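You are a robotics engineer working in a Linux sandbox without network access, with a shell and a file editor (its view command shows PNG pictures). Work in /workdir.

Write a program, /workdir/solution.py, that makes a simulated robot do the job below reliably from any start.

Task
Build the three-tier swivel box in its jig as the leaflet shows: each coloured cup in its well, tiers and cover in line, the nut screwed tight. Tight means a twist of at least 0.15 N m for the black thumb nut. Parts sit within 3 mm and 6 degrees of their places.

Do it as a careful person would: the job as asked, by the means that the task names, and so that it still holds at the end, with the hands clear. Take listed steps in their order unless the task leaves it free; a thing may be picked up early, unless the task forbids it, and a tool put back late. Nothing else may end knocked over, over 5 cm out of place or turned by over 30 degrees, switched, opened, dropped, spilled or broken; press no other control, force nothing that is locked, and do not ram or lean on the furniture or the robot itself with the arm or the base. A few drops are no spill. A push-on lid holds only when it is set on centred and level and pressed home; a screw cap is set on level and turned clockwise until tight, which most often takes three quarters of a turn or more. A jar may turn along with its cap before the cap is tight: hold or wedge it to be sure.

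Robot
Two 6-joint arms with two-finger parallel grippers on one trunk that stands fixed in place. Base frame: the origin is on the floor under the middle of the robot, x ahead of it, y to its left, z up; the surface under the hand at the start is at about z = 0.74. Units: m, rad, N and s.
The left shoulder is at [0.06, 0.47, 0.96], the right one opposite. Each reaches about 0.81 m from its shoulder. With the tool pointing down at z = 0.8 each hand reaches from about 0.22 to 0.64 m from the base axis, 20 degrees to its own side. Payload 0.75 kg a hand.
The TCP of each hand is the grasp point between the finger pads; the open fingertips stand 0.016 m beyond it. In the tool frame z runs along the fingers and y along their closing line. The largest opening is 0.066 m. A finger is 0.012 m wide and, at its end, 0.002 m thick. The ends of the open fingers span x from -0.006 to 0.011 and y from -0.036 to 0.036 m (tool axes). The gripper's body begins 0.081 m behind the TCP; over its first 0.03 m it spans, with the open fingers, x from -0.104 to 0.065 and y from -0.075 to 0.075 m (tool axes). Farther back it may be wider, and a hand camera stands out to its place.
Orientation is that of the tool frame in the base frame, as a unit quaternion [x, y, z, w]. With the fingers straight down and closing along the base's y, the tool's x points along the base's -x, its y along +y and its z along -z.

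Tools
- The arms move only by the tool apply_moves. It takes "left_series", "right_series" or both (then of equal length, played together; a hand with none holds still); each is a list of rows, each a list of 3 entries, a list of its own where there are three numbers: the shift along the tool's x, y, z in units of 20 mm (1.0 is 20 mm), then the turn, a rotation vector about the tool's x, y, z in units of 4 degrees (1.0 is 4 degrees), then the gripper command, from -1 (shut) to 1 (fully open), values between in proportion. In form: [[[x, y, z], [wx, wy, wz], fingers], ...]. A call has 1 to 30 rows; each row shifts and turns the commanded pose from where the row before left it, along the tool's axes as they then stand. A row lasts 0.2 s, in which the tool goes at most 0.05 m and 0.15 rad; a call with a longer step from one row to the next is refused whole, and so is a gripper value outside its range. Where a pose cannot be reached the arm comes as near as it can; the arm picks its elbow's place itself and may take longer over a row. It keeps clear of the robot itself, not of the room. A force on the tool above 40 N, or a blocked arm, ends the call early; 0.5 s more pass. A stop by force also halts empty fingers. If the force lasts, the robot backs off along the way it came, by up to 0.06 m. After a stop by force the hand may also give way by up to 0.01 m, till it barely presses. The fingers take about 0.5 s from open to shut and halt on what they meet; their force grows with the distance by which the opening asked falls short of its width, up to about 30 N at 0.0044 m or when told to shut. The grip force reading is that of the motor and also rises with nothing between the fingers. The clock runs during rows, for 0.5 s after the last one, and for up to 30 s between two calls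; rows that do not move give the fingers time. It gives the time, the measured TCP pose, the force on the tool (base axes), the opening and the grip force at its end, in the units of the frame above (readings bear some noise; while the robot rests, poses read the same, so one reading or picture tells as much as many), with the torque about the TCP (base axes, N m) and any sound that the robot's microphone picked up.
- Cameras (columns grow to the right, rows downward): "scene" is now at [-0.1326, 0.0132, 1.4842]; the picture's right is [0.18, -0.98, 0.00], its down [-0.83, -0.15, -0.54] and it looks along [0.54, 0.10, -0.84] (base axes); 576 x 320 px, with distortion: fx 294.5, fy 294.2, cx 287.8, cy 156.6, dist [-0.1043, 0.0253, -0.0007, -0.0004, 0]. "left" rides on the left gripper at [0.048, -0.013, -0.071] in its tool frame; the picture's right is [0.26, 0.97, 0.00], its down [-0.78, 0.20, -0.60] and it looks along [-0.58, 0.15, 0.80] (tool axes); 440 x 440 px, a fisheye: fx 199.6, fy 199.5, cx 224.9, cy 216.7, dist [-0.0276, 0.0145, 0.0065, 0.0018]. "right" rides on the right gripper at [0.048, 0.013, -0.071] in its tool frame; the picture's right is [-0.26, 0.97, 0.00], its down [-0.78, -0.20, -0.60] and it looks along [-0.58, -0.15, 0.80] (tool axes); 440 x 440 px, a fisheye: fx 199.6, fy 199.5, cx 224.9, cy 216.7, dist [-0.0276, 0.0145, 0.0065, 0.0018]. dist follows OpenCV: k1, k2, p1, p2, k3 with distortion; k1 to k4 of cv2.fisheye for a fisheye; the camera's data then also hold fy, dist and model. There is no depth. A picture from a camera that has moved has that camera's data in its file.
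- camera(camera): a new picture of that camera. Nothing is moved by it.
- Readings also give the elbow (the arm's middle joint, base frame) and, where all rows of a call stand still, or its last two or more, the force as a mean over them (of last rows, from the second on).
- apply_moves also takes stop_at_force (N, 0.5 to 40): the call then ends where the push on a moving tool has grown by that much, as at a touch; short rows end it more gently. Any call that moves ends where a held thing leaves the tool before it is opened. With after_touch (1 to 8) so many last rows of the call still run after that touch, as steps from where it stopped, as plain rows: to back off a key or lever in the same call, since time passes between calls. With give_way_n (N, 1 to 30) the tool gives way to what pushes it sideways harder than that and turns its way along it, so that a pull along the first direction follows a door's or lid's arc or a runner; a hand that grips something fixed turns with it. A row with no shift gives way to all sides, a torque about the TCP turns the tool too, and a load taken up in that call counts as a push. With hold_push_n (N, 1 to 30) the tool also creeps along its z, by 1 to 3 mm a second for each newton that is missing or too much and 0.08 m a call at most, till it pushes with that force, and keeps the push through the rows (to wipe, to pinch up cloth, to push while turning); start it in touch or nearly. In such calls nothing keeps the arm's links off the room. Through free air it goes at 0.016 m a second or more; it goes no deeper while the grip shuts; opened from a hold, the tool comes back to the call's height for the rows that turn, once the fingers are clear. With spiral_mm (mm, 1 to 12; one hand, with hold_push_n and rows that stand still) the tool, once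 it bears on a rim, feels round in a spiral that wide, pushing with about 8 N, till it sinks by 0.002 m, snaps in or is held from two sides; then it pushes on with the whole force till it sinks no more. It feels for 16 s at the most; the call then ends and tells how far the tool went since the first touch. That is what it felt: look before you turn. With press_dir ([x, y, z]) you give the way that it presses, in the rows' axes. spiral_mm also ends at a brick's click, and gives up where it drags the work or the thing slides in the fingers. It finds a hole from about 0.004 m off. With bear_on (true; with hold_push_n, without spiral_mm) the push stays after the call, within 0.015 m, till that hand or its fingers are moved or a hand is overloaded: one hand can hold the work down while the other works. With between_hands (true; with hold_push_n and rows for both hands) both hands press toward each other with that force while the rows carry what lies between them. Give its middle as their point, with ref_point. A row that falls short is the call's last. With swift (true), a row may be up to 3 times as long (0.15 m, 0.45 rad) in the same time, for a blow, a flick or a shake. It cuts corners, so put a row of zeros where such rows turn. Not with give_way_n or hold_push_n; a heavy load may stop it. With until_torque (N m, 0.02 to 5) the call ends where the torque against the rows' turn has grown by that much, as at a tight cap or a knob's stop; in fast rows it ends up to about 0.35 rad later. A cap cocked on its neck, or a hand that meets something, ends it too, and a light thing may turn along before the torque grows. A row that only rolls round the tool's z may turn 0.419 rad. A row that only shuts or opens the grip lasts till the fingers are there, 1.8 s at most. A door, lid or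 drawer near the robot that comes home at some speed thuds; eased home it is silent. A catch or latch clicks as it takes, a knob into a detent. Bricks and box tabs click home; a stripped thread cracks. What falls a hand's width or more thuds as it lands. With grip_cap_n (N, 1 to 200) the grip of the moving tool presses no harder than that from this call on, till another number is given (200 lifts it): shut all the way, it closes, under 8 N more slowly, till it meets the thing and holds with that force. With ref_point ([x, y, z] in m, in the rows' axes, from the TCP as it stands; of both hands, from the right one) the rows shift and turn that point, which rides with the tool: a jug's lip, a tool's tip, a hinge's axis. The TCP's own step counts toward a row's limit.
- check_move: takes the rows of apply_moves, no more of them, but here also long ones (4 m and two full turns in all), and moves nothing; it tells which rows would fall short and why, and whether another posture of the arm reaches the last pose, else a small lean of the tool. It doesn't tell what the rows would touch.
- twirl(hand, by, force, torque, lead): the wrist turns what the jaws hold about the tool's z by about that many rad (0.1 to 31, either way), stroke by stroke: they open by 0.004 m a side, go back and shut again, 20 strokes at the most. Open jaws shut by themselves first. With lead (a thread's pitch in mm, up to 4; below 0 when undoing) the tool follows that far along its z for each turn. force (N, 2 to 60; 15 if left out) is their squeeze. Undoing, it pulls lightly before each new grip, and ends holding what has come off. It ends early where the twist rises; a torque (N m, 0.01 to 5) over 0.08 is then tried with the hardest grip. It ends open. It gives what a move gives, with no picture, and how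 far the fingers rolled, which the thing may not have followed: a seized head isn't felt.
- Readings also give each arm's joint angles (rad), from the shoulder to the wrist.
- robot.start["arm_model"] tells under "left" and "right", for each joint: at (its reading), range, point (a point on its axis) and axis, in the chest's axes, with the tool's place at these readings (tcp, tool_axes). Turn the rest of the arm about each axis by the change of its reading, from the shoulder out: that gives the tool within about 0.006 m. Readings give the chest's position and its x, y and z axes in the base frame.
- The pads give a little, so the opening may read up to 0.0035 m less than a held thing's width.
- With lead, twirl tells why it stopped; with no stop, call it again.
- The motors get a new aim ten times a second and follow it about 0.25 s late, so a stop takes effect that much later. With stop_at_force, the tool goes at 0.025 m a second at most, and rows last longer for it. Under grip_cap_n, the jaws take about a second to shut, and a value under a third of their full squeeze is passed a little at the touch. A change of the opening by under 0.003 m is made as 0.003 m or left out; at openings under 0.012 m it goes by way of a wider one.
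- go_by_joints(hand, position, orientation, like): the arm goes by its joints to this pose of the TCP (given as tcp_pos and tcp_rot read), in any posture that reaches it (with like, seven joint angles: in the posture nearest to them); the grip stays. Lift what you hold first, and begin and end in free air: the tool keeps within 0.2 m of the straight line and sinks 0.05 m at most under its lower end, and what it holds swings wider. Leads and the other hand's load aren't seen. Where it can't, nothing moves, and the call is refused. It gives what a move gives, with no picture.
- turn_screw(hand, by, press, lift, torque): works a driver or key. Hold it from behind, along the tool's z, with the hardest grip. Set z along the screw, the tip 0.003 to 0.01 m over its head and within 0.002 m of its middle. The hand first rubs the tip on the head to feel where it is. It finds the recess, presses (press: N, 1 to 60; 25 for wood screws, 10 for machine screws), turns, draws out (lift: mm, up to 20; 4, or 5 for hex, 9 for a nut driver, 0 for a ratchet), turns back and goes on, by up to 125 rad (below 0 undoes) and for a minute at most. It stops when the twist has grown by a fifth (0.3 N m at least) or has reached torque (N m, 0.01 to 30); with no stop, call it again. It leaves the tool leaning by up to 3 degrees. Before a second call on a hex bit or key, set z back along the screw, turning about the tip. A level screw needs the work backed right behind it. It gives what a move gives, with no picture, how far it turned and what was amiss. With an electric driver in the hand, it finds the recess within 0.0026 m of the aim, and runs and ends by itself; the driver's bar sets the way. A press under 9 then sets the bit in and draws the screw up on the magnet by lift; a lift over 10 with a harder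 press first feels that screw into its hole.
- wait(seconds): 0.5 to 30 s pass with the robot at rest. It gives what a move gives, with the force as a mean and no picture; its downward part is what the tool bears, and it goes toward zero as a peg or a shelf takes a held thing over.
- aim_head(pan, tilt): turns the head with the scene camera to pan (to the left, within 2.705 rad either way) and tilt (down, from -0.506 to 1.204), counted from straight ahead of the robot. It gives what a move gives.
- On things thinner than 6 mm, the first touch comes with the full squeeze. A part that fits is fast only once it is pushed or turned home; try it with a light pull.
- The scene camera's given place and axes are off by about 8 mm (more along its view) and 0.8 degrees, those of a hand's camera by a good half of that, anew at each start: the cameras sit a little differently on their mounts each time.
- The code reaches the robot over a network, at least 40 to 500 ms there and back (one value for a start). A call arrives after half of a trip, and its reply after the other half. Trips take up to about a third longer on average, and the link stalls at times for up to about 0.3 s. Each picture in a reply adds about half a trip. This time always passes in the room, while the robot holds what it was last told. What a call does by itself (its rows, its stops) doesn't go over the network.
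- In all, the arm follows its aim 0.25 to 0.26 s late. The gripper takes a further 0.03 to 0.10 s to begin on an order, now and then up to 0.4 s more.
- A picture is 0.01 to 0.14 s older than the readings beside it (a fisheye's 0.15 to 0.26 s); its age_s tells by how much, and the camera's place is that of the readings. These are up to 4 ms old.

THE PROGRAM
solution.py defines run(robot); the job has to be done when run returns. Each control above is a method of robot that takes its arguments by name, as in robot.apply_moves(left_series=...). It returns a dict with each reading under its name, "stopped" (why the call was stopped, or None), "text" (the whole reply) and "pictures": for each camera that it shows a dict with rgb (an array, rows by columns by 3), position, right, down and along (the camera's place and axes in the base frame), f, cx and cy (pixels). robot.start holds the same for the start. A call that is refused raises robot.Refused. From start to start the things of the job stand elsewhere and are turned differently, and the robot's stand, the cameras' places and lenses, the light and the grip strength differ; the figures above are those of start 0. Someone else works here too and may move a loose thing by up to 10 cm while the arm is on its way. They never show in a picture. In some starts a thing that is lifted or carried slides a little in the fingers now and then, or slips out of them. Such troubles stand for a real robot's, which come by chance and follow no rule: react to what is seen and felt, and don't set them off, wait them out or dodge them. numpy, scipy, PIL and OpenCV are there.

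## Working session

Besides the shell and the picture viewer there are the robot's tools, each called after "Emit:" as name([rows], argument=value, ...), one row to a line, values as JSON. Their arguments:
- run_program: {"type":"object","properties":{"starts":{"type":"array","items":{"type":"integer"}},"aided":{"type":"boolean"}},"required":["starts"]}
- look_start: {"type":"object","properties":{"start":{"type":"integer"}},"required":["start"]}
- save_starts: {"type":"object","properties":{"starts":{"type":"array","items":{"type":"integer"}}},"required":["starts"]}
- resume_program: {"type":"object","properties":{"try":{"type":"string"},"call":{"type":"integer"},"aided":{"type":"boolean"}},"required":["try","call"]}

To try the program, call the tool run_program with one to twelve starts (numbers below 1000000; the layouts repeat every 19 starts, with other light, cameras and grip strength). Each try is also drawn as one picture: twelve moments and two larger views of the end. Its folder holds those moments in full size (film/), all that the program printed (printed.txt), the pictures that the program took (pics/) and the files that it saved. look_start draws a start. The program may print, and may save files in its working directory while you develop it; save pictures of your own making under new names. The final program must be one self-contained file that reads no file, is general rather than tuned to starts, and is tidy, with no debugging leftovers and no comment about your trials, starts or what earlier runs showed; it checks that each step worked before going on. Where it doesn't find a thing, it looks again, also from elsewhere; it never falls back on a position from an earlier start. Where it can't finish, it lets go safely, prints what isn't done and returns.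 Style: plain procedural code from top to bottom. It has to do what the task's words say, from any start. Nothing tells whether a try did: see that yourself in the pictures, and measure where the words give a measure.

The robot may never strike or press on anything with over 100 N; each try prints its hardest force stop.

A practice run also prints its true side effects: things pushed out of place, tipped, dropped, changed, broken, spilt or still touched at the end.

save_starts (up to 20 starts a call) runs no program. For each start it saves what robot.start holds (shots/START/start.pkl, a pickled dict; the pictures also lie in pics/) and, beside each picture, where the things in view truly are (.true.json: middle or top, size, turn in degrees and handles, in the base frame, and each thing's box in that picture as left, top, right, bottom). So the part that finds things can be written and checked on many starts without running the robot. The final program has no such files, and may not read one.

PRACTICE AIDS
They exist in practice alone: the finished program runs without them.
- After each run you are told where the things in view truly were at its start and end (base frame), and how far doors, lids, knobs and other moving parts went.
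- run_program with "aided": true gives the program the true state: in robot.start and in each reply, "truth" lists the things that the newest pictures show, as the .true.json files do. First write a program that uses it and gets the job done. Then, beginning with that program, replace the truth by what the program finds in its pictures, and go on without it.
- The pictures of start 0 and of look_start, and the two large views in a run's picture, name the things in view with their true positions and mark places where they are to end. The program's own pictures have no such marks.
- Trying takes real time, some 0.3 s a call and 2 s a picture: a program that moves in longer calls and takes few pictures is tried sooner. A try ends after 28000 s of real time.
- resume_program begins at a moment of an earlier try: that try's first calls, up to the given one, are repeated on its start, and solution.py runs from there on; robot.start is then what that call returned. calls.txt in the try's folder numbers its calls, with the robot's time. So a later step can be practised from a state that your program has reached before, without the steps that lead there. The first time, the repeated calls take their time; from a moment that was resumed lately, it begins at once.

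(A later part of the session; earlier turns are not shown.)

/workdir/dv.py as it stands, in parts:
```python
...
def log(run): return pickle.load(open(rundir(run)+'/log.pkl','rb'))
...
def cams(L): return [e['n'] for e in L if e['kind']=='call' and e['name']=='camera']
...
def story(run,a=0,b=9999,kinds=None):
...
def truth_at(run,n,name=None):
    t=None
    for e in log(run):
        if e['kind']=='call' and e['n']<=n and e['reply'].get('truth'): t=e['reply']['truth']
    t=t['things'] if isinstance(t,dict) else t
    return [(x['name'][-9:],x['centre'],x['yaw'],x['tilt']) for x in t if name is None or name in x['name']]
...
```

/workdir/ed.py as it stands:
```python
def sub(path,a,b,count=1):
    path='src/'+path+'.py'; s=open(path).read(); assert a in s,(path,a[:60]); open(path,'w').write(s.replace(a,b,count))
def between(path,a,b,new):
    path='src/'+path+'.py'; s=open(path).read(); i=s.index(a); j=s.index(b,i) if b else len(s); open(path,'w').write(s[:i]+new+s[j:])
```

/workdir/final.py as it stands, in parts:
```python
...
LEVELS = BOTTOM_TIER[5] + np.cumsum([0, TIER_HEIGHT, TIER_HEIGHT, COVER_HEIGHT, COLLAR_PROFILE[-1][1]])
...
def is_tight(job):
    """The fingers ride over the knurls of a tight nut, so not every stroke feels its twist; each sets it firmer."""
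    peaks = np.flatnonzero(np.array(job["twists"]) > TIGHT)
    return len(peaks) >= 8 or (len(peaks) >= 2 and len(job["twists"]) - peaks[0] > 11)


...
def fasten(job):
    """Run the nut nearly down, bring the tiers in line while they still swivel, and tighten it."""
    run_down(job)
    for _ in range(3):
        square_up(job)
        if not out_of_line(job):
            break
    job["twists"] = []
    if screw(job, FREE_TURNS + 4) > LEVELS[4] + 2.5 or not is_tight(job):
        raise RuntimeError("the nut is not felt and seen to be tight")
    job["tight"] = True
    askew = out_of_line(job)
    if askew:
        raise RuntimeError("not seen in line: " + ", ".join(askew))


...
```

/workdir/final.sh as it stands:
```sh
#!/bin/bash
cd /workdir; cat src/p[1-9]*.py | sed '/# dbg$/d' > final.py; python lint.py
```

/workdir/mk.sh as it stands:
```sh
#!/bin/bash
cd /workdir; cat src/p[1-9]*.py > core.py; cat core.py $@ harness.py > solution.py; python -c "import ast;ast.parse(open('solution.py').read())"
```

```bash
cd /workdir; cat > t49.py <<'EOF'
from dv import *
import re
v=[]
for d in sorted(sum((glob.glob('runs/%s*'%a) for a in sys.argv[1:]),[])):
    r=d[5:]
    if not os.path.exists(d+'/log.pkl'): continue
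    S=[e['what'] for e in log(r) if e['kind']=='say']
    k=[i for i,s in enumerate(S) if 'screw' in s]
    if len(k)<2: continue
    s=[x for x in S[k[-1]:] if x.startswith('seat')]
    if s: v.append((float(re.findall(r'\[(.*)\]',s[0])[0].split(',')[2]),r))
v.sort(); print(len(v),np.percentile([x[0] for x in v],[0,10,50,90,100]),v[-5:])
EOF
python t49.py 02 03 04 05; python - <<'EOF'
from dv import *
r='052_start252'
story(r,330,700)
L=log(r); s=[e['n'] for e in L if e['kind']=='snap' and e['tag']=='fasten'][0]
print(s,[(n,)+tuple(truth_at(r,n,'nut')[0][1][2:])+(truth_at(r,n,'nut')[0][2],) for n in cams(L) if n>s-25 and truth_at(r,n,'nut')])
EOF
```

```text
76 [-2.1 -1.2 -0.4  0.4  2.7] [(0.6, '036_start1017'), (0.6, '052_start1046'), (0.7, '037_start1026'), (1.7, '036_start1019'), (2.7, '052_start1047')]
 seat0.81[-0.5,2.1,-1.6],123.6 
screw r t6 165 | 0.0 G[0.1,1.1,-1.4] -0.01 0.04 0.02 | 0.5 G[-2.6,0.2,-1.0] G[0.1,-0.7,-0.3] 0.07 0.01 0.05 | 0.9 G[-0.5,-0.2,-0.8] 0.01 0.06 0.04 | 1.4 G[0.3,0.6,0.8] 0.01 0.02 0.04 | 1.8 G[-0.6,0.1,-0.2] 0.02 0.05 0.01 | 2.3 G[-0.5,0.0,-1.2] 0.00 0.08 0.01 | 2.7 G[-0.1,-0.2,0.6] 0.04 0.05 0.01 | 3.2 G[-1.8,-0.1,0.1] 0.02 0.00 0.04 | 3.7 G[-1.3,-0.8,-0.5] 0.01 0.06 0.01 | 4.1 G[-0.4,0.4,-1.7] 0.09 0.02 0.03 | 4.6 G[-0.8,-2.2,-1.4] 0.04 0.04 0.03 | 5.0 G[0.5,0.4,-0.4] 0.05 0.03 0.03 0.00 0.06 | 5.5 G[0.1,0.0,0.5] 0.00 seat0.85[-1.2,0.3,-1.7],87.7 D[-5.0,1.3,-1.3] D[-4.9,2.4,-1.5] D[-4.5,2.3,-1.9] line0.73[0.5,-0.5,0.5],-0.4 line0.89[0.4,0.7,0.1],-0.6 line0.79[0.4,-0.2,0.1],-0.4 
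screw r t6 175 | 5.5 G[-0.4,-0.1,-8.5] G[0.5,-0.6,1.9] 0.06 0.01 0.01 0.01 0.03 0.01 0.09 -0.00 -0.02 0.04 0.04 0.05 | 6.0 G[-1.1,-1.3,-1.1] 0.02 0.05 0.08 0.13 0.09 0.16 0.16 0.09 0.16 0.17 0.12 0.21 | 6.5 G[-0.1,-0.5,0.1] 0.15 0.13 0.17 0.13 | 6.7 G[-0.0,-0.7,-0.4] 0.16 0.12 0.26 | 6.8 G[-0.7,-0.1,-1.9] 0.14 0.15 0.21 | 6.9 G[0.4,0.3,-0.1] 0.10 0.13 0.29 | 7.1 G[0.1,-0.7,-0.6] 0.01 0.17 0.25 | 7.2 G[-2.6,-1.7,-2.6] G[-1.1,-0.8,-4.6] 0.06 0.16 0.24 | 7.3 G[-0.3,0.7,0.4] 0.11 0.19 0.25 | 7.4 G[0.7,-1.9,-0.4] 0.13 0.15 0.21 seat0.85[-1.7,0.4,-1.3],87.7 line0.72[-0.5,-1.0,0.5],0.1 line0.88[-0.4,0.2,-0.0],-0.1 line0.77[-0.4,-1.0,0.3],0.0
332 [(311, 0.752, -179.0), (314, 0.752, -179.0), (316, 0.752, -179.0), (318, 0.752, -179.0), (321, 0.772, -179.0), (323, 0.874, 172.0), (325, 0.86, 172.0), (329, 0.851, 174.0), (332, 0.851, 174.0), (335, 0.851, 174.0), (337, 0.851, 174.0), (347, 0.85, 9.0), (353, 0.85, 9.0), (360, 0.85, -155.0), (368, 0.849, 40.0), (376, 0.849, -126.0), (384, 0.848, 70.0), (392, 0.848, -95.0), (400, 0.848, 100.0), (410, 0.847, -64.0), (420, 0.847, 132.0), (429, 0.846, -33.0), (439, 0.846, 163.0), (450, 0.845, -1.0), (458, 0.845, -16.0), (473, 0.845, -16.0), (476, 0.845, -16.0), (478, 0.845, -16.0), (484, 0.845, -16.0), (500, 0.845, 168.0), (519, 0.845, 72.0), (528, 0.845, 70.0), (535, 0.845, 69.0), (544, 0.845, 69.0), (554, 0.845, 68.0), (564, 0.845, 67.0), (570, 0.845, 67.0), (580, 0.845, 66.0), (588, 0.845, 65.0), (598, 0.845, 66.0), (601, 0.845, 66.0)]
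```

```bash
cd /workdir; python - <<'EOF'
from ed import *
sub('p9d_task','> LEVELS[4] + 2.5 or not is_tight(job)','> LEVELS[4] + 3.5 or not is_tight(job)')
EOF
./mk.sh; ./final.sh | head -4; cp final.py solution.py; rm -rf src_v053; cp -r src src_v053; md5sum solution.py; grep -n "dbg\|note(\|say(\|snapshot(\|open(\|truth\|pickle" solution.py
```

```text
unused set()
let_go shadow  unused  undefined {'trouble'}
run shadow  unused  undefined {'trouble'}
long [] lines 1972
f72ffdf246d3adfdb821ff26f613ac14  solution.py
```

Emit:
run_program(starts=[3000,3001,3002,3003,3004,3005,3006,3007,3008,3009])

```text
start 3000: the program ran to its end; ended at 1093 s after 623 calls; force stops 0; side effects: none; picture: runs/053_start3000/film.png
truly, at the start (base frame, m): pale tier middle [0.548, 0.206, 0.751], turned 91.0 degrees; dark tier middle [0.487, -0.31, 0.751], turned -162.0 degrees; swivel cover middle [0.351, -0.188, 0.746], turned -3.0 degrees; little lacquered cup middle [0.314, 0.169, 0.748], turned 96.0 degrees; little lacquered cup middle [0.334, 0.286, 0.748], turned -134.0 degrees; little lacquered cup middle [0.368, -0.001, 0.748], turned -37.0 degrees; little lacquered cup middle [0.331, 0.079, 0.748], turned -101.0 degrees; little lacquered cup middle [0.341, -0.101, 0.748], turned 53.0 degrees; little lacquered cup middle [0.552, 0.054, 0.748], turned -59.0 degrees; brass collar middle [0.481, 0.073, 0.744], turned 171.0 degrees; black thumb nut middle [0.312, -0.279, 0.752], turned 19.0 degrees; bottom tier middle [0.5, -0.07, 0.793], turned -90.0 degrees; leaflet middle [0.726, -0.058, 0.873], turned -89.0 degrees
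truly, at the end (base frame, m): pale tier middle [0.5, -0.07, 0.778], turned -90.0 degrees; dark tier middle [0.5, -0.07, 0.801], turned -90.0 degrees; swivel cover middle [0.5, -0.07, 0.819], turned -90.0 degrees; brass collar middle [0.5, -0.12, 0.829], turned 162.0 degrees; black thumb nut middle [0.5, -0.12, 0.845], turned -57.0 degrees; grooved post middle [0.55, -0.562, 0.797], turned -90.0 degrees; stepped roof middle [0.4, -0.69, 0.769], turned -90.0 degrees; grooved post middle [0.55, -0.628, 0.797], turned 0.0 degrees
truly, parts that move: door lever turns from 0 (shut) to 40 (open) degrees: -0 at the start, -0 to -0 on the way, -0 at the end
The box is built and the nut is tight.

start 3001: the program ran to its end; ended at 964 s after 569 calls; force stops 0; side effects: none; picture: runs/053_start3001/film.png
truly, at the start (base frame, m): pale tier middle [0.483, -0.011, 0.751], turned -90.0 degrees; dark tier middle [0.546, -0.325, 0.751], turned -92.0 degrees; swivel cover middle [0.318, -0.294, 0.746], turned 171.0 degrees; little lacquered cup middle [0.317, -0.088, 0.748], turned 171.0 degrees; little lacquered cup middle [0.254, 0.029, 0.748], turned -100.0 degrees; little lacquered cup middle [0.425, 0.319, 0.748], turned -124.0 degrees; little lacquered cup middle [0.307, 0.21, 0.748], turned 29.0 degrees; little lacquered cup middle [0.233, -0.046, 0.748], turned -126.0 degrees; little lacquered cup middle [0.4, 0.154, 0.748], turned -16.0 degrees; brass collar middle [0.392, -0.187, 0.744], turned 153.0 degrees; black thumb nut middle [0.33, 0.145, 0.752], turned -58.0 degrees; bottom tier middle [0.4, -0.02, 0.793], turned -90.0 degrees; leaflet middle [0.63, 0.006, 0.873], turned -88.0 degrees
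truly, at the end (base frame, m): pale tier middle [0.4, -0.02, 0.778], turned -91.0 degrees; dark tier middle [0.4, -0.02, 0.801], turned -91.0 degrees; swivel cover middle [0.4, -0.02, 0.819], turned -91.0 degrees; brass collar middle [0.4, -0.07, 0.829], turned 90.0 degrees; black thumb nut middle [0.399, -0.07, 0.845], turned -66.0 degrees; grooved post middle [0.45, -0.512, 0.797], turned -90.0 degrees; grooved post middle [0.45, -0.578, 0.797], turned 0.0 degrees; stepped roof middle [0.3, -0.64, 0.769], turned -90.0 degrees; grooved post middle [0.45, -0.642, 0.797], turned -90.0 degrees; post holder middle [0.45, -0.61, 0.75], turned -90.0 degrees; grooved post middle [0.45, -0.707, 0.797], turned 180.0 degrees
The box is built and the nut is tight.

start 3002: the program ran to its end; ended at 907 s after 554 calls; force stops 0; side effects: none; picture: runs/053_start3002/film.png
truly, at the start (base frame, m): pale tier middle [0.544, 0.073, 0.751], turned 164.0 degrees; dark tier middle [0.498, -0.336, 0.751], turned -18.0 degrees; swivel cover middle [0.369, -0.339, 0.746], turned -113.0 degrees; little lacquered cup middle [0.593, -0.182, 0.748], turned -72.0 degrees; little lacquered cup middle [0.42, 0.304, 0.748], turned -126.0 degrees; little lacquered cup middle [0.414, -0.169, 0.748], turned -60.0 degrees; little lacquered cup middle [0.492, -0.238, 0.748], turned -30.0 degrees; little lacquered cup middle [0.373, 0.193, 0.748], turned 122.0 degrees; little lacquered cup middle [0.356, -0.072, 0.748], turned 14.0 degrees; brass collar middle [0.408, -0.094, 0.744], turned -38.0 degrees; black thumb nut middle [0.312, -0.178, 0.752], turned 66.0 degrees; bottom tier middle [0.5, -0.07, 0.793], turned -90.0 degrees; leaflet middle [0.741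, -0.07, 0.873], turned -90.0 degrees
truly, at the end (base frame, m): pale tier middle [0.5, -0.07, 0.778], turned -90.0 degrees; dark tier middle [0.5, -0.069, 0.801], turned -90.0 degrees; swivel cover middle [0.5, -0.069, 0.819], turned -90.0 degrees; brass collar middle [0.5, -0.119, 0.829], turned 37.0 degrees; black thumb nut middle [0.5, -0.119, 0.845], turned 4.0 degrees; grooved post middle [0.55, -0.562, 0.797], turned -90.0 degrees; stepped roof middle [0.4, -0.69, 0.769], turned -90.0 degrees; grooved post middle [0.55, -0.627, 0.797], turned 0.0 degrees
truly, parts that move: door lever turns from 0 (shut) to 40 (open) degrees: -0 at the start, -0 to -0 on the way, -0 at the end
The box is built and the nut is tight.

start 3003: the program ran to its end; ended at 849 s after 513 calls; force stops 0; side effects: none; picture: runs/053_start3003/film.png
truly, at the start (base frame, m): pale tier middle [0.555, 0.292, 0.751], turned -112.0 degrees; dark tier middle [0.505, -0.261, 0.751], turned -76.0 degrees; swivel cover middle [0.344, -0.334, 0.746], turned -8.0 degrees; little lacquered cup middle [0.356, -0.002, 0.748], turned -107.0 degrees; little lacquered cup middle [0.308, 0.286, 0.748], turned -23.0 degrees; little lacquered cup middle [0.254, -0.109, 0.748], turned -98.0 degrees; little lacquered cup middle [0.259, -0.046, 0.748], turned 6.0 degrees; little lacquered cup middle [0.539, 0.114, 0.748], turned -115.0 degrees; little lacquered cup middle [0.354, 0.086, 0.748], turned -98.0 degrees; brass collar middle [0.468, -0.147, 0.744], turned -6.0 degrees; black thumb nut middle [0.341, -0.149, 0.752], turned 163.0 degrees; bottom tier middle [0.45, -0.02, 0.793], turned -90.0 degrees; leaflet middle [0.69, -0.004, 0.873], turned -90.0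 degrees
truly, at the end (base frame, m): pale tier middle [0.45, -0.02, 0.778], turned -91.0 degrees; dark tier middle [0.45, -0.02, 0.801], turned -90.0 degrees; swivel cover middle [0.45, -0.02, 0.819], turned -90.0 degrees; little lacquered cup middle [0.451, 0.017, 0.802], turned -122.0 degrees; little lacquered cup middle [0.45, -0.028, 0.802], turned -91.0 degrees; black thumb nut middle [0.449, -0.07, 0.845], turned 120.0 degrees; grooved post middle [0.5, -0.512, 0.797], turned -90.0 degrees; stepped roof middle [0.35, -0.64, 0.769], turned -90.0 degrees; grooved post middle [0.5, -0.578, 0.797], turned 0.0 degrees; grooved post middle [0.5, -0.642, 0.797], turned -90.0 degrees; post holder middle [0.5, -0.61, 0.75], turned -90.0 degrees
truly, parts that move: door lever turns from 0 (shut) to 40 (open) degrees: -0 at the start, -0 to -0 on the way, -0 at the end
The box is built and the nut is tight.

start 3004: the program ran to its end; ended at 1051 s after 685 calls; force stops 1, the hardest at 40 N; side effects: none; picture: runs/053_start3004/film.png
truly, at the start (base frame, m): pale tier middle [0.567, 0.3, 0.751], turned 76.0 degrees; dark tier middle [0.582, -0.133, 0.751], turned -82.0 degrees; swivel cover middle [0.441, -0.267, 0.746], turned -92.0 degrees; little lacquered cup middle [0.405, 0.392, 0.748], turned 171.0 degrees; little lacquered cup middle [0.454, 0.334, 0.748], turned 153.0 degrees; little lacquered cup middle [0.329, 0.113, 0.748], turned -80.0 degrees; little lacquered cup middle [0.403, -0.07, 0.748], turned -57.0 degrees; little lacquered cup middle [0.422, 0.07, 0.748], turned -92.0 degrees; little lacquered cup middle [0.565, 0.168, 0.748], turned -112.0 degrees; brass collar middle [0.375, -0.003, 0.744],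 turned -82.0 degrees; black thumb nut middle [0.31, -0.317, 0.752], turned -160.0 degrees; bottom tier middle [0.5, 0.03, 0.793], turned -90.0 degrees; grooved post middle [0.55, -0.462, 0.797], turned -90.0 degrees
truly, at the end (base frame, m): pale tier middle [0.5, 0.03, 0.778], turned -91.0 degrees; dark tier middle [0.5, 0.03, 0.801], turned -91.0 degrees; swivel cover middle [0.5, 0.03, 0.819], turned -90.0 degrees; brass collar middle [0.5, -0.02, 0.829], turned -101.0 degrees; black thumb nut middle [0.499, -0.02, 0.845], turned -137.0 degrees; stepped roof middle [0.4, -0.59, 0.769], turned -90.0 degrees; grooved post middle [0.55, -0.462, 0.797], turned -90.0 degrees; grooved post middle [0.55, -0.528, 0.797], turned 0.0 degrees; grooved post middle [0.55, -0.592, 0.797], turned -90.0 degrees; post holder middle [0.55, -0.56, 0.75], turned -90.0 degrees
truly, parts that move: door lever turns from 0 (shut) to 40 (open) degrees: -0 at the start, -0 to -0 on the way, -0 at the end
The box is built and the nut is tight.

start 3005: the program ran to its end; ended at 978 s after 584 calls; force stops 0; side effects: none; picture: runs/053_start3005/film.png
truly, at the start (base frame, m): pale tier middle [0.426, 0.249, 0.751], turned -21.0 degrees; dark tier middle [0.537, -0.331, 0.751], turned 8.0 degrees; swivel cover middle [0.392, -0.318, 0.746], turned 44.0 degrees; little lacquered cup middle [0.396, 0.092, 0.748], turned -22.0 degrees; little lacquered cup middle [0.262, 0.144, 0.748], turned 31.0 degrees; little lacquered cup middle [0.541, 0.036, 0.748], turned 23.0 degrees; little lacquered cup middle [0.275, -0.083, 0.748], turned -30.0 degrees; little lacquered cup middle [0.287, 0.207, 0.748], turned 85.0 degrees; little lacquered cup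 middle [0.502, 0.16, 0.748], turned -6.0 degrees; black thumb nut middle [0.362, -0.172, 0.752], turned 104.0 degrees; bottom tier middle [0.45, -0.07, 0.793], turned -90.0 degrees; leaflet middle [0.688, -0.065, 0.873], turned -91.0 degrees; grooved post middle [0.5, -0.562, 0.797], turned -90.0 degrees; grooved post middle [0.5, -0.628, 0.797], turned 0.0 degrees
truly, at the end (base frame, m): pale tier middle [0.45, -0.07, 0.778], turned -91.0 degrees; dark tier middle [0.449, -0.071, 0.801], turned -90.0 degrees; swivel cover middle [0.449, -0.071, 0.819], turned -90.0 degrees; brass collar middle [0.449, -0.12, 0.829], turned -8.0 degrees; black thumb nut middle [0.449, -0.12, 0.845], turned 62.0 degrees; grooved post middle [0.5, -0.562, 0.797], turned -90.0 degrees; grooved post middle [0.5, -0.628, 0.797], turned 0.0 degrees; stepped roof middle [0.35, -0.69, 0.769], turned -90.0 degrees; grooved post middle [0.5, -0.692, 0.797], turned -90.0 degrees
truly, parts that move: door lever turns from 0 (shut) to 40 (open) degrees: -0 at the start, -0 to -0 on the way, -0 at the end
The box is built and the nut is tight.

start 3006: the program ran to its end; ended at 643 s after 333 calls; force stops 0; side effects: none; picture: runs/053_start3006/film.png
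truly, at the start (base frame, m): pale tier middle [0.518, 0.229, 0.751], turned -88.0 degrees; dark tier middle [0.632, -0.188, 0.751], turned -110.0 degrees; swivel cover middle [0.528, -0.234, 0.746], turned 100.0 degrees; little lacquered cup middle [0.461, -0.008, 0.748], turned 9.0 degrees; little lacquered cup middle [0.357, 0.113, 0.748], turned 172.0 degrees; little lacquered cup middle [0.722, 0.327, 0.748], turned 132.0 degrees; little lacquered cup middle [0.42, 0.24, 0.748], turned -52.0 degrees; little lacquered cup middle [0.436, 0.067, 0.748], turned -145.0 degrees; little lacquered cup middle [0.402, 0.185, 0.748], turned 93.0 degrees; black thumb nut middle [0.411, -0.173, 0.752], turned 179.0 degrees; bottom tier middle [0.55, 0.03, 0.793], turned -90.0 degrees
truly, at the end (base frame, m): pale tier middle [0.544, 0.029, 0.778], turned -84.0 degrees; dark tier middle [0.546, 0.029, 0.801], turned -87.0 degrees; swivel cover middle [0.546, 0.03, 0.819], turned -87.0 degrees; brass collar middle [0.648, 0.063, 0.744], turned 148.0 degrees; black thumb nut middle [0.411, -0.173, 0.752], turned 179.0 degrees; stepped roof middle [0.45, -0.59, 0.769], turned -90.0 degrees; grooved post middle [0.6, -0.462, 0.797], turned -90.0 degrees
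truly, parts that move: door lever turns from 0 (shut) to 40 (open) degrees: -0 at the start, -0 to -0 on the way, -0 at the end
Stopped: the collar is out of reach. Not done: putting in the collar, putting in the nut, tightening the nut.

start 3007: the program ran to its end; ended at 1094 s after 579 calls; force stops 0; side effects: none; picture: runs/053_start3007/film.png
truly, at the start (base frame, m): pale tier middle [0.578, 0.077, 0.751], turned -135.0 degrees; dark tier middle [0.681, -0.395, 0.751], turned -139.0 degrees; swivel cover middle [0.59, -0.273, 0.746], turned -9.0 degrees; little lacquered cup middle [0.622, 0.206, 0.748], turned 92.0 degrees; little lacquered cup middle [0.461, 0.089, 0.748], turned -151.0 degrees; little lacquered cup middle [0.471, -0.196, 0.748], turned 170.0 degrees; little lacquered cup middle [0.338, 0.174, 0.748], turned 15.0 degrees; little lacquered cup middle [0.35, -0.001, 0.748], turned 22.0 degrees; little lacquered cup middle [0.463, -0.121, 0.748], turned -53.0 degrees; brass collar middle [0.342, -0.178, 0.744], turned -167.0 degrees; black thumb nut middle [0.447, -0.306, 0.752], turned -179.0 degrees; bottom tier middle [0.55, -0.12, 0.793], turned -90.0 degrees
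truly, at the end (base frame, m): pale tier middle [0.55, -0.12, 0.778], turned -91.0 degrees; dark tier middle [0.55, -0.12, 0.801], turned -90.0 degrees; swivel cover middle [0.55, -0.12, 0.819], turned -90.0 degrees; little lacquered cup middle [0.551, -0.083, 0.756], turned 44.0 degrees; little lacquered cup middle [0.551, -0.129, 0.756], turned 121.0 degrees; little lacquered cup middle [0.551, -0.084, 0.779], turned 162.0 degrees; little lacquered cup middle [0.55, -0.084, 0.802], turned -3.0 degrees; little lacquered cup middle [0.55, -0.128, 0.802], turned -42.0 degrees; black thumb nut middle [0.55, -0.17, 0.845], turned 124.0 degrees
truly, parts that move: door lever turns from 0 (shut) to 40 (open) degrees: -0 at the start, -0 to -0 on the way, -0 at the end
The box is built and the nut is tight.

start 3008: the program ran to its end; ended at 1130 s after 647 calls; force stops 0; side effects: none; picture: runs/053_start3008/film.png
truly, at the start (base frame, m): pale tier middle [0.494, 0.166, 0.751], turned -102.0 degrees; dark tier middle [0.419, -0.226, 0.751], turned -101.0 degrees; swivel cover middle [0.313, -0.102, 0.746], turned 77.0 degrees; little lacquered cup middle [0.397, 0.165, 0.748], turned 149.0 degrees; little lacquered cup middle [0.477, 0.277, 0.748], turned -168.0 degrees; little lacquered cup middle [0.574, 0.126, 0.748], turned -83.0 degrees; little lacquered cup middle [0.407, -0.079, 0.748], turned -175.0 degrees; little lacquered cup middle [0.306, 0.195, 0.748], turned 151.0 degrees; little lacquered cup middle [0.557, 0.282, 0.748], turned -91.0 degrees; black thumb nut middle [0.374, 0.063, 0.752], turned -20.0 degrees; bottom tier middle [0.5, -0.02, 0.793], turned -90.0 degrees
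truly, at the end (base frame, m): pale tier middle [0.5, -0.02, 0.778], turned -91.0 degrees; dark tier middle [0.5, -0.02, 0.801], turned -91.0 degrees; swivel cover middle [0.5, -0.021, 0.819], turned -91.0 degrees; little lacquered cup middle [0.5, 0.016, 0.802], turned -154.0 degrees; little lacquered cup middle [0.499, -0.03, 0.802], turned -91.0 degrees; brass collar middle [0.499, -0.07, 0.829], turned 133.0 degrees; black thumb nut middle [0.5, -0.07, 0.845], turned -87.0 degrees; stepped roof middle [0.4, -0.64, 0.769], turned -90.0 degrees; grooved post middle [0.55, -0.512, 0.797], turned -90.0 degrees; grooved post middle [0.55, -0.578, 0.797], turned 0.0 degrees
truly, parts that move: door lever turns from 0 (shut) to 40 (open) degrees: -0 at the start, -0 to -0 on the way, -0 at the end
The box is built and the nut is tight.

start 3009: the program ran to its end; ended at 1244 s after 690 calls; force stops 0; side effects: none; picture: runs/053_start3009/film.png
truly, at the start (base frame, m): pale tier middle [0.532, 0.227, 0.751], turned -171.0 degrees; dark tier middle [0.437, -0.237, 0.751], turned 84.0 degrees; swivel cover middle [0.252, -0.276, 0.746], turned -153.0 degrees; little lacquered cup middle [0.28, 0.345, 0.748], turned 71.0 degrees; little lacquered cup middle [0.257, 0.15, 0.748], turned -167.0 degrees; little lacquered cup middle [0.48, -0.042, 0.748], turned -101.0 degrees; little lacquered cup middle [0.413, -0.138, 0.748], turned 95.0 degrees; little lacquered cup middle [0.31, -0.104, 0.748], turned 101.0 degrees; little lacquered cup middle [0.285, 0.059, 0.748], turned 53.0 degrees; brass collar middle [0.264, -0.054, 0.744], turned 168.0 degrees; black thumb nut middle [0.28, -0.161, 0.752], turned 118.0 degrees; bottom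 tier middle [0.4, -0.02, 0.793], turned -90.0 degrees; leaflet middle [0.632, -0.082, 0.873], turned -92.0 degrees
truly, at the end (base frame, m): pale tier middle [0.4, -0.02, 0.778], turned -91.0 degrees; dark tier middle [0.4, -0.02, 0.801], turned -90.0 degrees; swivel cover middle [0.4, -0.02, 0.819], turned -91.0 degrees; little lacquered cup middle [0.4, -0.03, 0.779], turned 91.0 degrees; little lacquered cup middle [0.4, 0.016, 0.802], turned 88.0 degrees; little lacquered cup middle [0.4, -0.03, 0.802], turned 35.0 degrees; brass collar middle [0.399, -0.07, 0.829], turned 176.0 degrees; black thumb nut middle [0.399, -0.07, 0.845], turned 72.0 degrees; grooved post middle [0.45, -0.512, 0.797], turned -90.0 degrees; grooved post middle [0.45, -0.578, 0.797], turned 0.0 degrees; stepped roof middle [0.3, -0.64, 0.769], turned -90.0 degrees; grooved post middle [0.45, -0.642, 0.797], turned -90.0 degrees; post holder middle [0.45, -0.61, 0.75], turned -90.0 degrees; grooved post middle [0.45, -0.707, 0.797], turned 180.0 degrees
The box is built and the nut is tight.
```

View /workdir/runs/053_start3006/film.png

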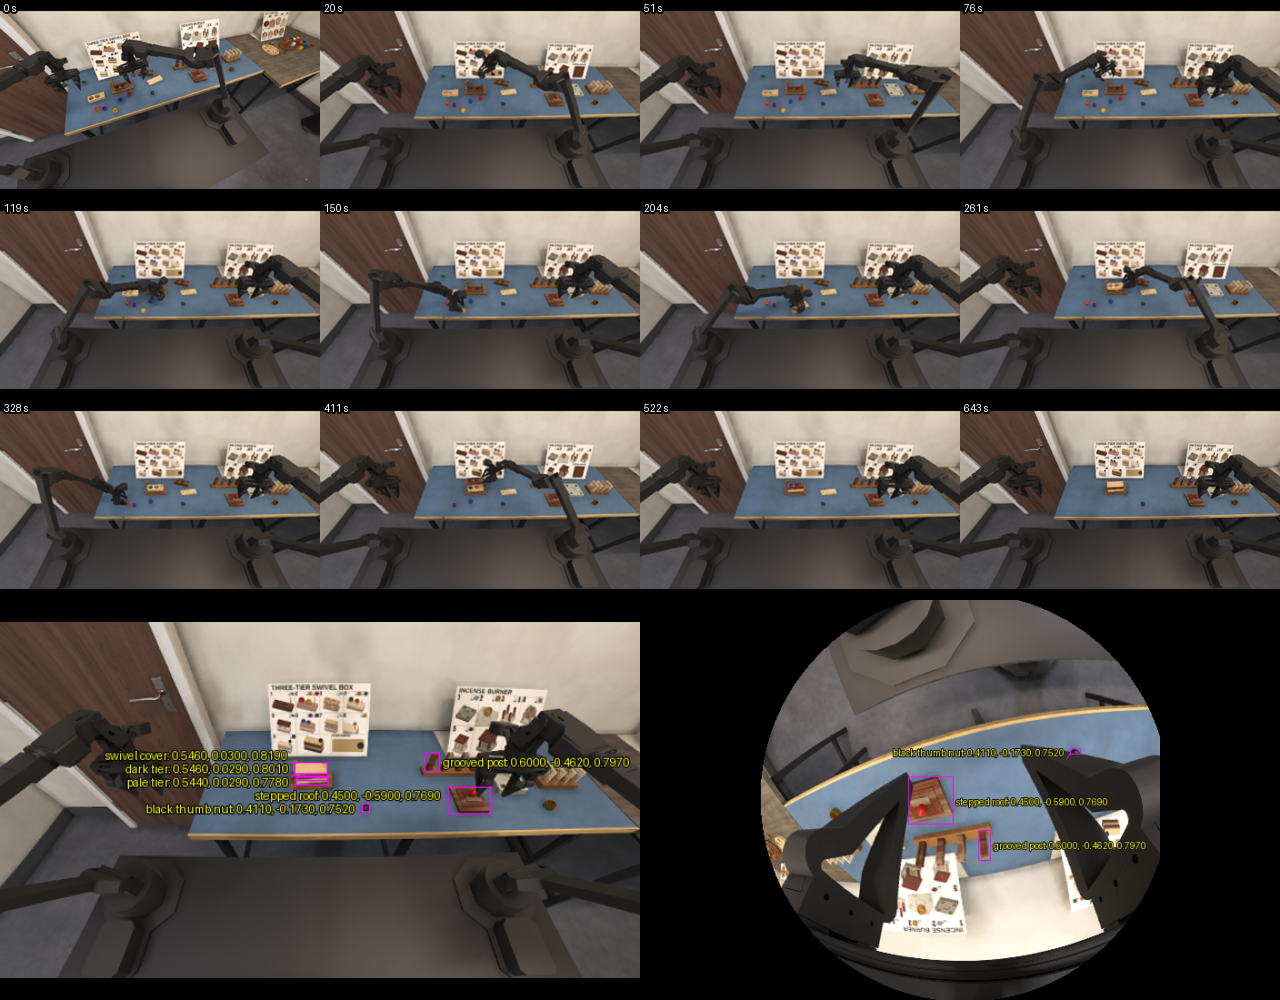

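```bash
cd /workdir; cp final.py final_v053.py; cat src/p7_plan.py
```

```text
# ---------------------------------------------------------------- planning

# Margins round the hand, sideways and below it, and what it costs to have no more than that.
MARGINS = ((12, 6, 0), (7, 6, 0.5), (4, 4, 2), (2, 2, 7))
PAD = np.array([2.8, 0, 13]) * MM
FINGERTIP = np.array([(-2, 0, 16), (7.9, 0, 16)]) * MM
TIPS_ABOVE_FOOT = {"cup": 7.5, "tier": 8.0, "cover": 3.0, "collar": 1.5, "nut": 6.0}


def cloud(sections, step):
    """Points that fill a body given by rectangular sections (z, x from, x to, y from, y to)."""
    sections, points = np.array(sections, float), []
    spaced = lambda low, high: np.linspace(low, high, int(np.ceil((high - low) / step)) + 1)
    for z in spaced(sections[0, 0], sections[-1, 0]):
        x0, x1, y0, y1 = [np.interp(z, sections[:, 0], column) for column in sections.T[1:]]
        points += [(x, y, z) for x in spaced(x0, x1) for y in spaced(y0, y1)]
    return np.array(points) * MM


FINGER_CLOUD = cloud([(-80, -25, 23, 5, 30), (-45, -25, 23, 6, 28), (-32, -20, 18, 5, 24), (16, -2.5, 8.5, 0, 2.5)], 7)
BODY_CLOUD = np.vstack([cloud([(back, *sides), (front, *sides)], 10) for back, front, sides in (
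    (-111, -81, (-32, 24, -75, 75)), (-80, -70, (-25, 23, -40, 40)), (-120, -100, (-108, -32, -26, 26)),
    (-190, -120, (-24, 24, -24, 24)), (-100, -69, (24, 66, -24, 24)))])


def hand_cloud(opening):
    finger = FINGER_CLOUD + [0, opening / 2, 0]
    return np.vstack([finger, finger * [1, -1, 1], BODY_CLOUD])


def part_cloud(kind):
    low, high = SHAPES[kind]["body"].min(0) / MM, SHAPES[kind]["body"].max(0) / MM
    return cloud([(z, low[0], high[0], low[1], high[1]) for z in (0, high[2])], 8)


def robot_heights(x, y):
    """The robot's own deck and arm bases, which overhang the near edge of the table."""
    return np.where((x < 0.175) & (np.abs(np.abs(y) - 0.47) < 0.12), 0.94, np.where(x < 0.185, 0.862, 0))


def ground_heights(job):
    """Heights of what is no part of the job. Whatever isn't seen to be table counts as tall, the leaflet as a slope."""
    x, y = MAP_POINTS[..., 0], MAP_POINTS[..., 1]
    behind = x > job["jig"][0, 3] + 0.08
    bare = cv2.morphologyEx(np.uint8(job["table"]), cv2.MORPH_OPEN, disc(6 * MM))
    unknown = cv2.fillConvexPoly(np.uint8(behind), cv2.convexHull(cv2.findNonZero(bare)), 1) & (1 - bare)
    for part in job["parts"].values():
        if part["pose"] is not None:
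            cv2.polylines(unknown, [footprint(at(part["pose"], SHAPES[part["kind"]]["body"]))], True, 0, 10)
    unknown = cv2.morphologyEx(unknown, cv2.MORPH_OPEN, disc(12 * MM))
    depth = cv2.distanceTransform(unknown, cv2.DIST_L2, 3) * CELL
    heights = TABLE + unknown * np.where(behind, np.minimum(0.02 + 2.6 * depth, 0.3), np.minimum(4 * depth, 0.11))
    return np.float32(np.maximum(heights, robot_heights(x + 0.01, y)))


def height_maps(job, without=None, level=0):
    """Heights of everything on the table, with the box up to a level at least, grown sideways by each margin."""
    bodies = [at(job["jig"], corners(box)) for box in (BOARD, (*BOTTOM_TIER[:5], LEVELS[level]), STOP, POST)]
    bodies += [at(part["pose"], SHAPES[part["kind"]]["body"]) for part in job["parts"].values()
               if part is not without and part["pose"] is not None]
    heights = np.full(MAP_SIZE, TABLE, np.float32)
    for body in sorted(bodies, key=lambda body: body[:, 2].max()):
        cv2.fillConvexPoly(heights, footprint(body), float(body[:, 2].max()))
    heights = np.maximum(heights, job["ground"])
    return [cv2.dilate(heights, disc(margin * MM)) for margin, _, _ in MARGINS]


def lift_needed(heights, points):
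    return (heights[tuple(cells(points).T)] - points[:, 2]).max()


def open_for(kind):
    return min(FULL_OPENING, SHAPES[kind]["width"] + 16 * MM)


def grasp_pose(kind, tilt, along=0, heading=0, roll=0, higher=0):
    """The tool's pose in a part's frame, with the lowest corner of the fingertips at its set height."""
    height = TIPS_ABOVE_FOOT[kind] + higher + 3 * np.cos(tilt * DEG) + 5 * abs(np.sin(tilt * DEG))
    height += 0.4 * SHAPES[kind]["width"] / MM * abs(np.sin(roll * DEG))
    return (shift(along * MM, 0, height * MM) @ turn(2, heading * DEG) @ turn(0, roll * DEG) @ pointing(0, tilt * DEG)
            @ frame(-PAD))


def ways_to_hold(kind, purpose):
    """The ways to hold a part: "final" ones to put it in, "plain" and "awkward" ones just to shift it.

    What slides down the post is held at its hole, or it would jam.
    """
    slab, final, awkward = not SHAPES[kind]["round"], purpose == "final", purpose == "awkward"
    tilts = range(-24, 50, 6) if not slab else range(-48, 55, 6) if final else range(-30 if awkward else -15, 50, 15)
    alongs = [0] if not slab else [POST_X - 1] if final else [-45, -25, 0, 25, 45] if awkward else [-25, 0, 25]
    rolls = [0] if not awkward else [-6, 0, 6] if slab else [-12, 0, 12]
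    fair = 30 if slab else 19 if final and kind != "cup" else 25
    ways = []
    for hand, tilt, along, heading, roll, higher in product(SIDE, tilts, alongs, [0, 180] if slab else [0], rolls,
                                                            [0, 7] if awkward and kind == "tier" else [0]):
        cost = (tilt / fair) ** 2 + abs(along) / 100 + 1.5 * awkward + 1.5 * bool(roll) + higher / 10
        cost += slab * (0.5 * (tilt < 0) + 1.5 * (final and not heading))
        ways.append({"cost": cost, "hand": hand, "grasp": grasp_pose(kind, tilt, along, heading, roll, higher),
                     "opening": open_for(kind) - 7 * MM * awkward, "final": final})
    return ways


def pose_cost(arm, maps, pose, points, rise):
    """What it costs to have the tool at this pose and to go straight up from it; infinite if it can't."""
    room = joint_room(arm, pose)
    if room > 0.025:
        room = min(room, joint_room(arm, shift(z=rise) @ pose))
    if room <= 0.025:
        return np.inf
    q = joints_for(arm, pose)
    x, y, z = at(forward(arm["hand"], q)[0], points).T
    if (robot_heights(x - 0.004, y) > z).any():
        return np.inf
    points = at(pose, points)
    slack = 0.3 * (points[:, 2] - points[:, 2].min())
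    for heights, (_, below, cost) in zip(maps, MARGINS):
        if lift_needed(heights, points - np.outer(slack.clip(0, below * MM), (0, 0, 1))) <= 0:
            return cost + 8 * max(0, 0.2 - room) + 10 * max(0, 1.1 - q[2]) ** 2 + 0.15 * abs(q[5])
    return np.inf


def cheapest(options):
    return min(options, key=lambda option: option[0], default=(np.inf, None))


def yaws_of(kind, pose, step=10):
    """A round part may be thought of as turned any way."""
    return [pose @ turn(2, yaw) for yaw in (np.arange(0, 360, step) * DEG if SHAPES[kind]["round"] else [0])]


def reaching(job, maps, ways, end, poses, care=1, rise=0.05, closer=0):
    """Those of the ways that can also hold the part at one of these poses, which becomes their end; cheapest first."""
    longer = []
    for way in ways:
        arm, points = job["arms"][way["hand"]], hand_cloud(way["opening"] - closer)
        cost, pose = cheapest((pose_cost(arm, maps, pose @ way["grasp"], points, rise), pose) for pose in poses)
        if np.isfinite(cost):
            longer.append({**way, "cost": way["cost"] + care * cost, end: pose})
    return sorted(longer, key=lambda way: way["cost"])


def least(ways):
    return ways[0]["cost"] if ways else np.inf


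def picking(job, maps, ways, part):
    """The ways that pick the part up where it lies; each time the hand was blocked there, it keeps a wider margin."""
    maps = maps[:max(1, len(maps) - part["blocked"])]
    return reaching(job, maps, ways, "from", yaws_of(part["kind"], part["pose"], 5))


def ways_out(job, maps, part):
    """The best ways to pick a part up only to set it down elsewhere."""
    ways = picking(job, maps, ways_to_hold(part["kind"], "plain"), part)
    if least(ways) > 3:
        ways += picking(job, maps, ways_to_hold(part["kind"], "awkward"), part)
    return sorted(ways, key=lambda way: way["cost"])[:30]


def resting_places(job, maps, kind):
    """Clear places on the table where both hands reach well; each is a list of poses that come to the same."""
    radius, points = np.linalg.norm(SHAPES[kind]["body"][:, :2], axis=1).max(), part_cloud(kind)
    clear = cv2.distanceTransform(np.uint8((maps[-1] < TABLE + MM) & job["table"]), cv2.DIST_L2, 3) * CELL
    x, y = MAP_POINTS[..., 0], MAP_POINTS[..., 1]
    far = np.hypot(x - 0.06, np.abs(y) + 0.47) - 1.5 * np.minimum(clear - radius, 0.04) + 3 * (0.31 - x).clip(0)
    far[clear < min(radius + 0.02, 0.045)] = np.inf
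    for _ in range(10):
        if np.isfinite(far.min()):
            cell = np.unravel_index(far.argmin(), MAP_SIZE)
            far[np.hypot(x - x[cell], y - y[cell]) < 0.06] = np.inf
            poses = [upright(*MAP_POINTS[cell], yaw) for yaw in np.arange(0, 360, 30) * DEG]
            roomy = [pose for pose in poses if lift_needed(maps[0], at(pose, points)) < MM
                     and job["table"][tuple(cells(at(pose, points)).T)].all()]
            yield from [roomy] if SHAPES[kind]["round"] else [[pose] for pose in roomy]


def plan(job, part, goal, rise):
    """The next carry for a part: straight to its goal, or first to a spot from which that works better."""
    kind, maps = part["kind"], height_maps(job, part)
    finals = reaching(job, maps, ways_to_hold(kind, "final"), "to", yaws_of(kind, goal),
                      care=1 if kind == "cup" else 2, rise=rise, closer=8 * MM)
    legs = picking(job, maps, finals, part)
    cost = least(legs)
    if cost > 4 + least(finals):
        outs = ways_out(job, maps, part)
        for poses in resting_places(job, maps, kind):
            onward = 3 + least(reaching(job, maps, finals, "from", poses))
            firsts = reaching(job, maps, outs, "to", poses) if onward < cost - 0.3 else []
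            if onward + 0.5 * least(firsts) < cost:
                cost, legs = onward + 0.5 * least(firsts), firsts
    return legs[0] if legs else None


def plan_aside(job, part):
    """The carry that brings a part to a spot where it is in easy reach even beside the finished box, or None."""
    outs, later = ways_out(job, height_maps(job, part), part), height_maps(job, part, 3)
    legs = min((reaching(job, later, outs, "to", poses, 2) for poses in resting_places(job, later, part["kind"])),
               key=least, default=[])
    return legs[0] if legs else None


def plan_drag(job, part):
    """The hand, its pose with one open fingertip on a part, and the shift that draws the part into reach; or None."""
    kind, maps, later = part["kind"], height_maps(job, part), height_maps(job, part, 3)
    top, points = at(part["pose"], (0, 0, SHAPES[kind]["height"])), hand_cloud(FULL_OPENING)
    tips = np.vstack([FINGERTIP + (0, side * (FULL_OPENING / 2 + MM), 0) for side in (-1, 1)])
    touches, drags = [], []
    for hand, heading, roll, tilt in product(SIDE, range(0, 360, 10), range(-56, 57, 8), range(-48, 49, 8)):
        rotation = (turn(2, heading * DEG) @ turn(0, roll * DEG) @ pointing(0, tilt * DEG))[:3, :3]
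        touch = frame(top - min(tips @ rotation.T, key=lambda tip: tip[2]), rotation)
        touches.append((pose_cost(job["arms"][hand], maps, touch, points, 0.03), hand, touch))
    touches = sorted(touches, key=lambda touch: touch[0])[:20]
    for heading, length in product(np.arange(0, 360, 20) * DEG, (0.05, 0.09)):
        path = [shift(step * np.cos(heading), step * np.sin(heading)) for step in np.linspace(0, length, 7)[1:]]
        swept = np.vstack([at(step @ part["pose"], part_cloud(kind)) for step in path])
        if lift_needed(maps[-1], swept) > MM or job["table"][tuple(cells(swept).T)].mean() < 0.85:
            continue
        onward = reaching(job, later, ways_to_hold(kind, "plain"), "from", yaws_of(kind, path[-1] @ part["pose"]))
        for cost, hand, touch in touches:
            cost += max(pose_cost(job["arms"][hand], maps, step @ touch, points, 0.03) for step in path)
            drags.append((cost + least(onward) + 10 * length, (hand, touch, path[-1])))
    cost, drag = cheapest(drags)
    return drag if np.isfinite(cost) else None


def hemmed_in(job, part, level):
    """Whether a part gets much harder to pick up once the box has grown to this level."""
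    if part["pose"] is None or apart(part["pose"], job["jig"]) > 0.25:
        return False
    now, later = [least(picking(job, height_maps(job, part, height), ways_to_hold(part["kind"], "plain"), part))
                  for height in (0, level)]
    return later > min(now + 3, 9)


def raised(heights, points, path):
    """The path, lifted smoothly so that the points, which ride with the tool, clear everything."""
    levels = np.array([pose[2, 3] + max(0, lift_needed(heights, at(pose, points)) + 0.014) for pose in path])
    steps = np.abs(np.subtract.outer(np.arange(len(path)), np.arange(len(path))))
    levels = (levels - 0.006 * np.maximum(steps - 2, 0)).max(1)
    return [shift(z=level - pose[2, 3]) @ pose for level, pose in zip(levels, path)]


def bent(arm, pose, most):
    """The pose, turned further down where the wrist would otherwise be straight, which the arm can't follow."""
    q = joints_for(arm, pose)
    lack = 0.45 - 0.5 * (q[4] * np.sin(q[3])) ** 2 - q[4] * np.cos(q[3])
    pivot = frame(pose[:3, 3]) @ turn(2, q[0] * SIDE[arm["hand"]])
    return pivot @ turn(1, np.clip(lack, 0, most)) @ inv(pivot) @ pose


def route(job, arm, goal, step):
    """Poses that rise, go over at the least height that clears everything, and come straight down to the goal."""
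    heights, start, part = height_maps(job, arm["held"])[0], tool(arm), arm["held"]
    points = hand_cloud(arm["opening"])
    if part:
        points = np.vstack([points, at(part["in hand"], part_cloud(part["kind"]))])
    path = raised(heights, points, [start] + between(arm, start, shift(z=0.006) @ goal, 0.01, 0.06))
    path = [bent(arm, pose, 0.06 * min(index, len(path) - 1 - index)) for index, pose in enumerate(path)]
    path = raised(heights, points, path)
    marks = [start] + path[:-1:2] + [path[-1], goal]
    return [pose for a, b in zip(marks, marks[1:]) if np.abs(a - b).max() > MM
            for pose in between(arm, a, b, step, 0.13)]


def parking_pose(arm):
    return shift(0.25, -0.42 * SIDE[arm["hand"]], 1.05) @ pointing(0, 0)


def travel(job, arm, goal, step=0.025):
    """Go to a pose by a clear route. If the arm ends far off, it starts afresh from its parking pose."""
    arm["parked"] = False
    for _ in range(2):
        stopped = follow(arm, route(job, arm, goal, step), rest=2)
        if stopped or np.linalg.norm(miss(arm, goal)) < 0.04:
            return stopped
        say("ASTRAY")  # dbg
        go_by_joints(arm, joints_for(arm, parking_pose(arm)))
    raise RuntimeError(f"the {arm['hand']} arm does not get where it should")
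```

```bash
cd /workdir && md5sum solution.py final.py final_v053.py && ls runs | tail -15 && wc -l src/*.py solution.py && cat mk.sh final.sh
```

```text
f72ffdf246d3adfdb821ff26f613ac14  solution.py
f72ffdf246d3adfdb821ff26f613ac14  final.py
f72ffdf246d3adfdb821ff26f613ac14  final_v053.py
052_start1046
052_start1047
052_start1048
052_start2011
052_start252
053_start3000
053_start3001
053_start3002
053_start3003
053_start3004
053_start3005
053_start3006
053_start3007
053_start3008
053_start3009
   169 src/p1_frames.py
   108 src/p2_shapes.py
   187 src/p3_track.py
   155 src/p4_move.py
    72 src/p5_calib.py
   150 src/p6_find.py
   281 src/p7_plan.py
   207 src/p8_look.py
   155 src/p9a_hand.py
   267 src/p9b_box.py
   117 src/p9c_nut.py
   142 src/p9d_task.py
  1971 solution.py
  3981 total
#!/bin/bash
cd /workdir; cat src/p[1-9]*.py > core.py; cat core.py $@ harness.py > solution.py; python -c "import ast;ast.parse(open('solution.py').read())"
#!/bin/bash
cd /workdir; cat src/p[1-9]*.py | sed '/# dbg$/d' > final.py; python lint.py
```

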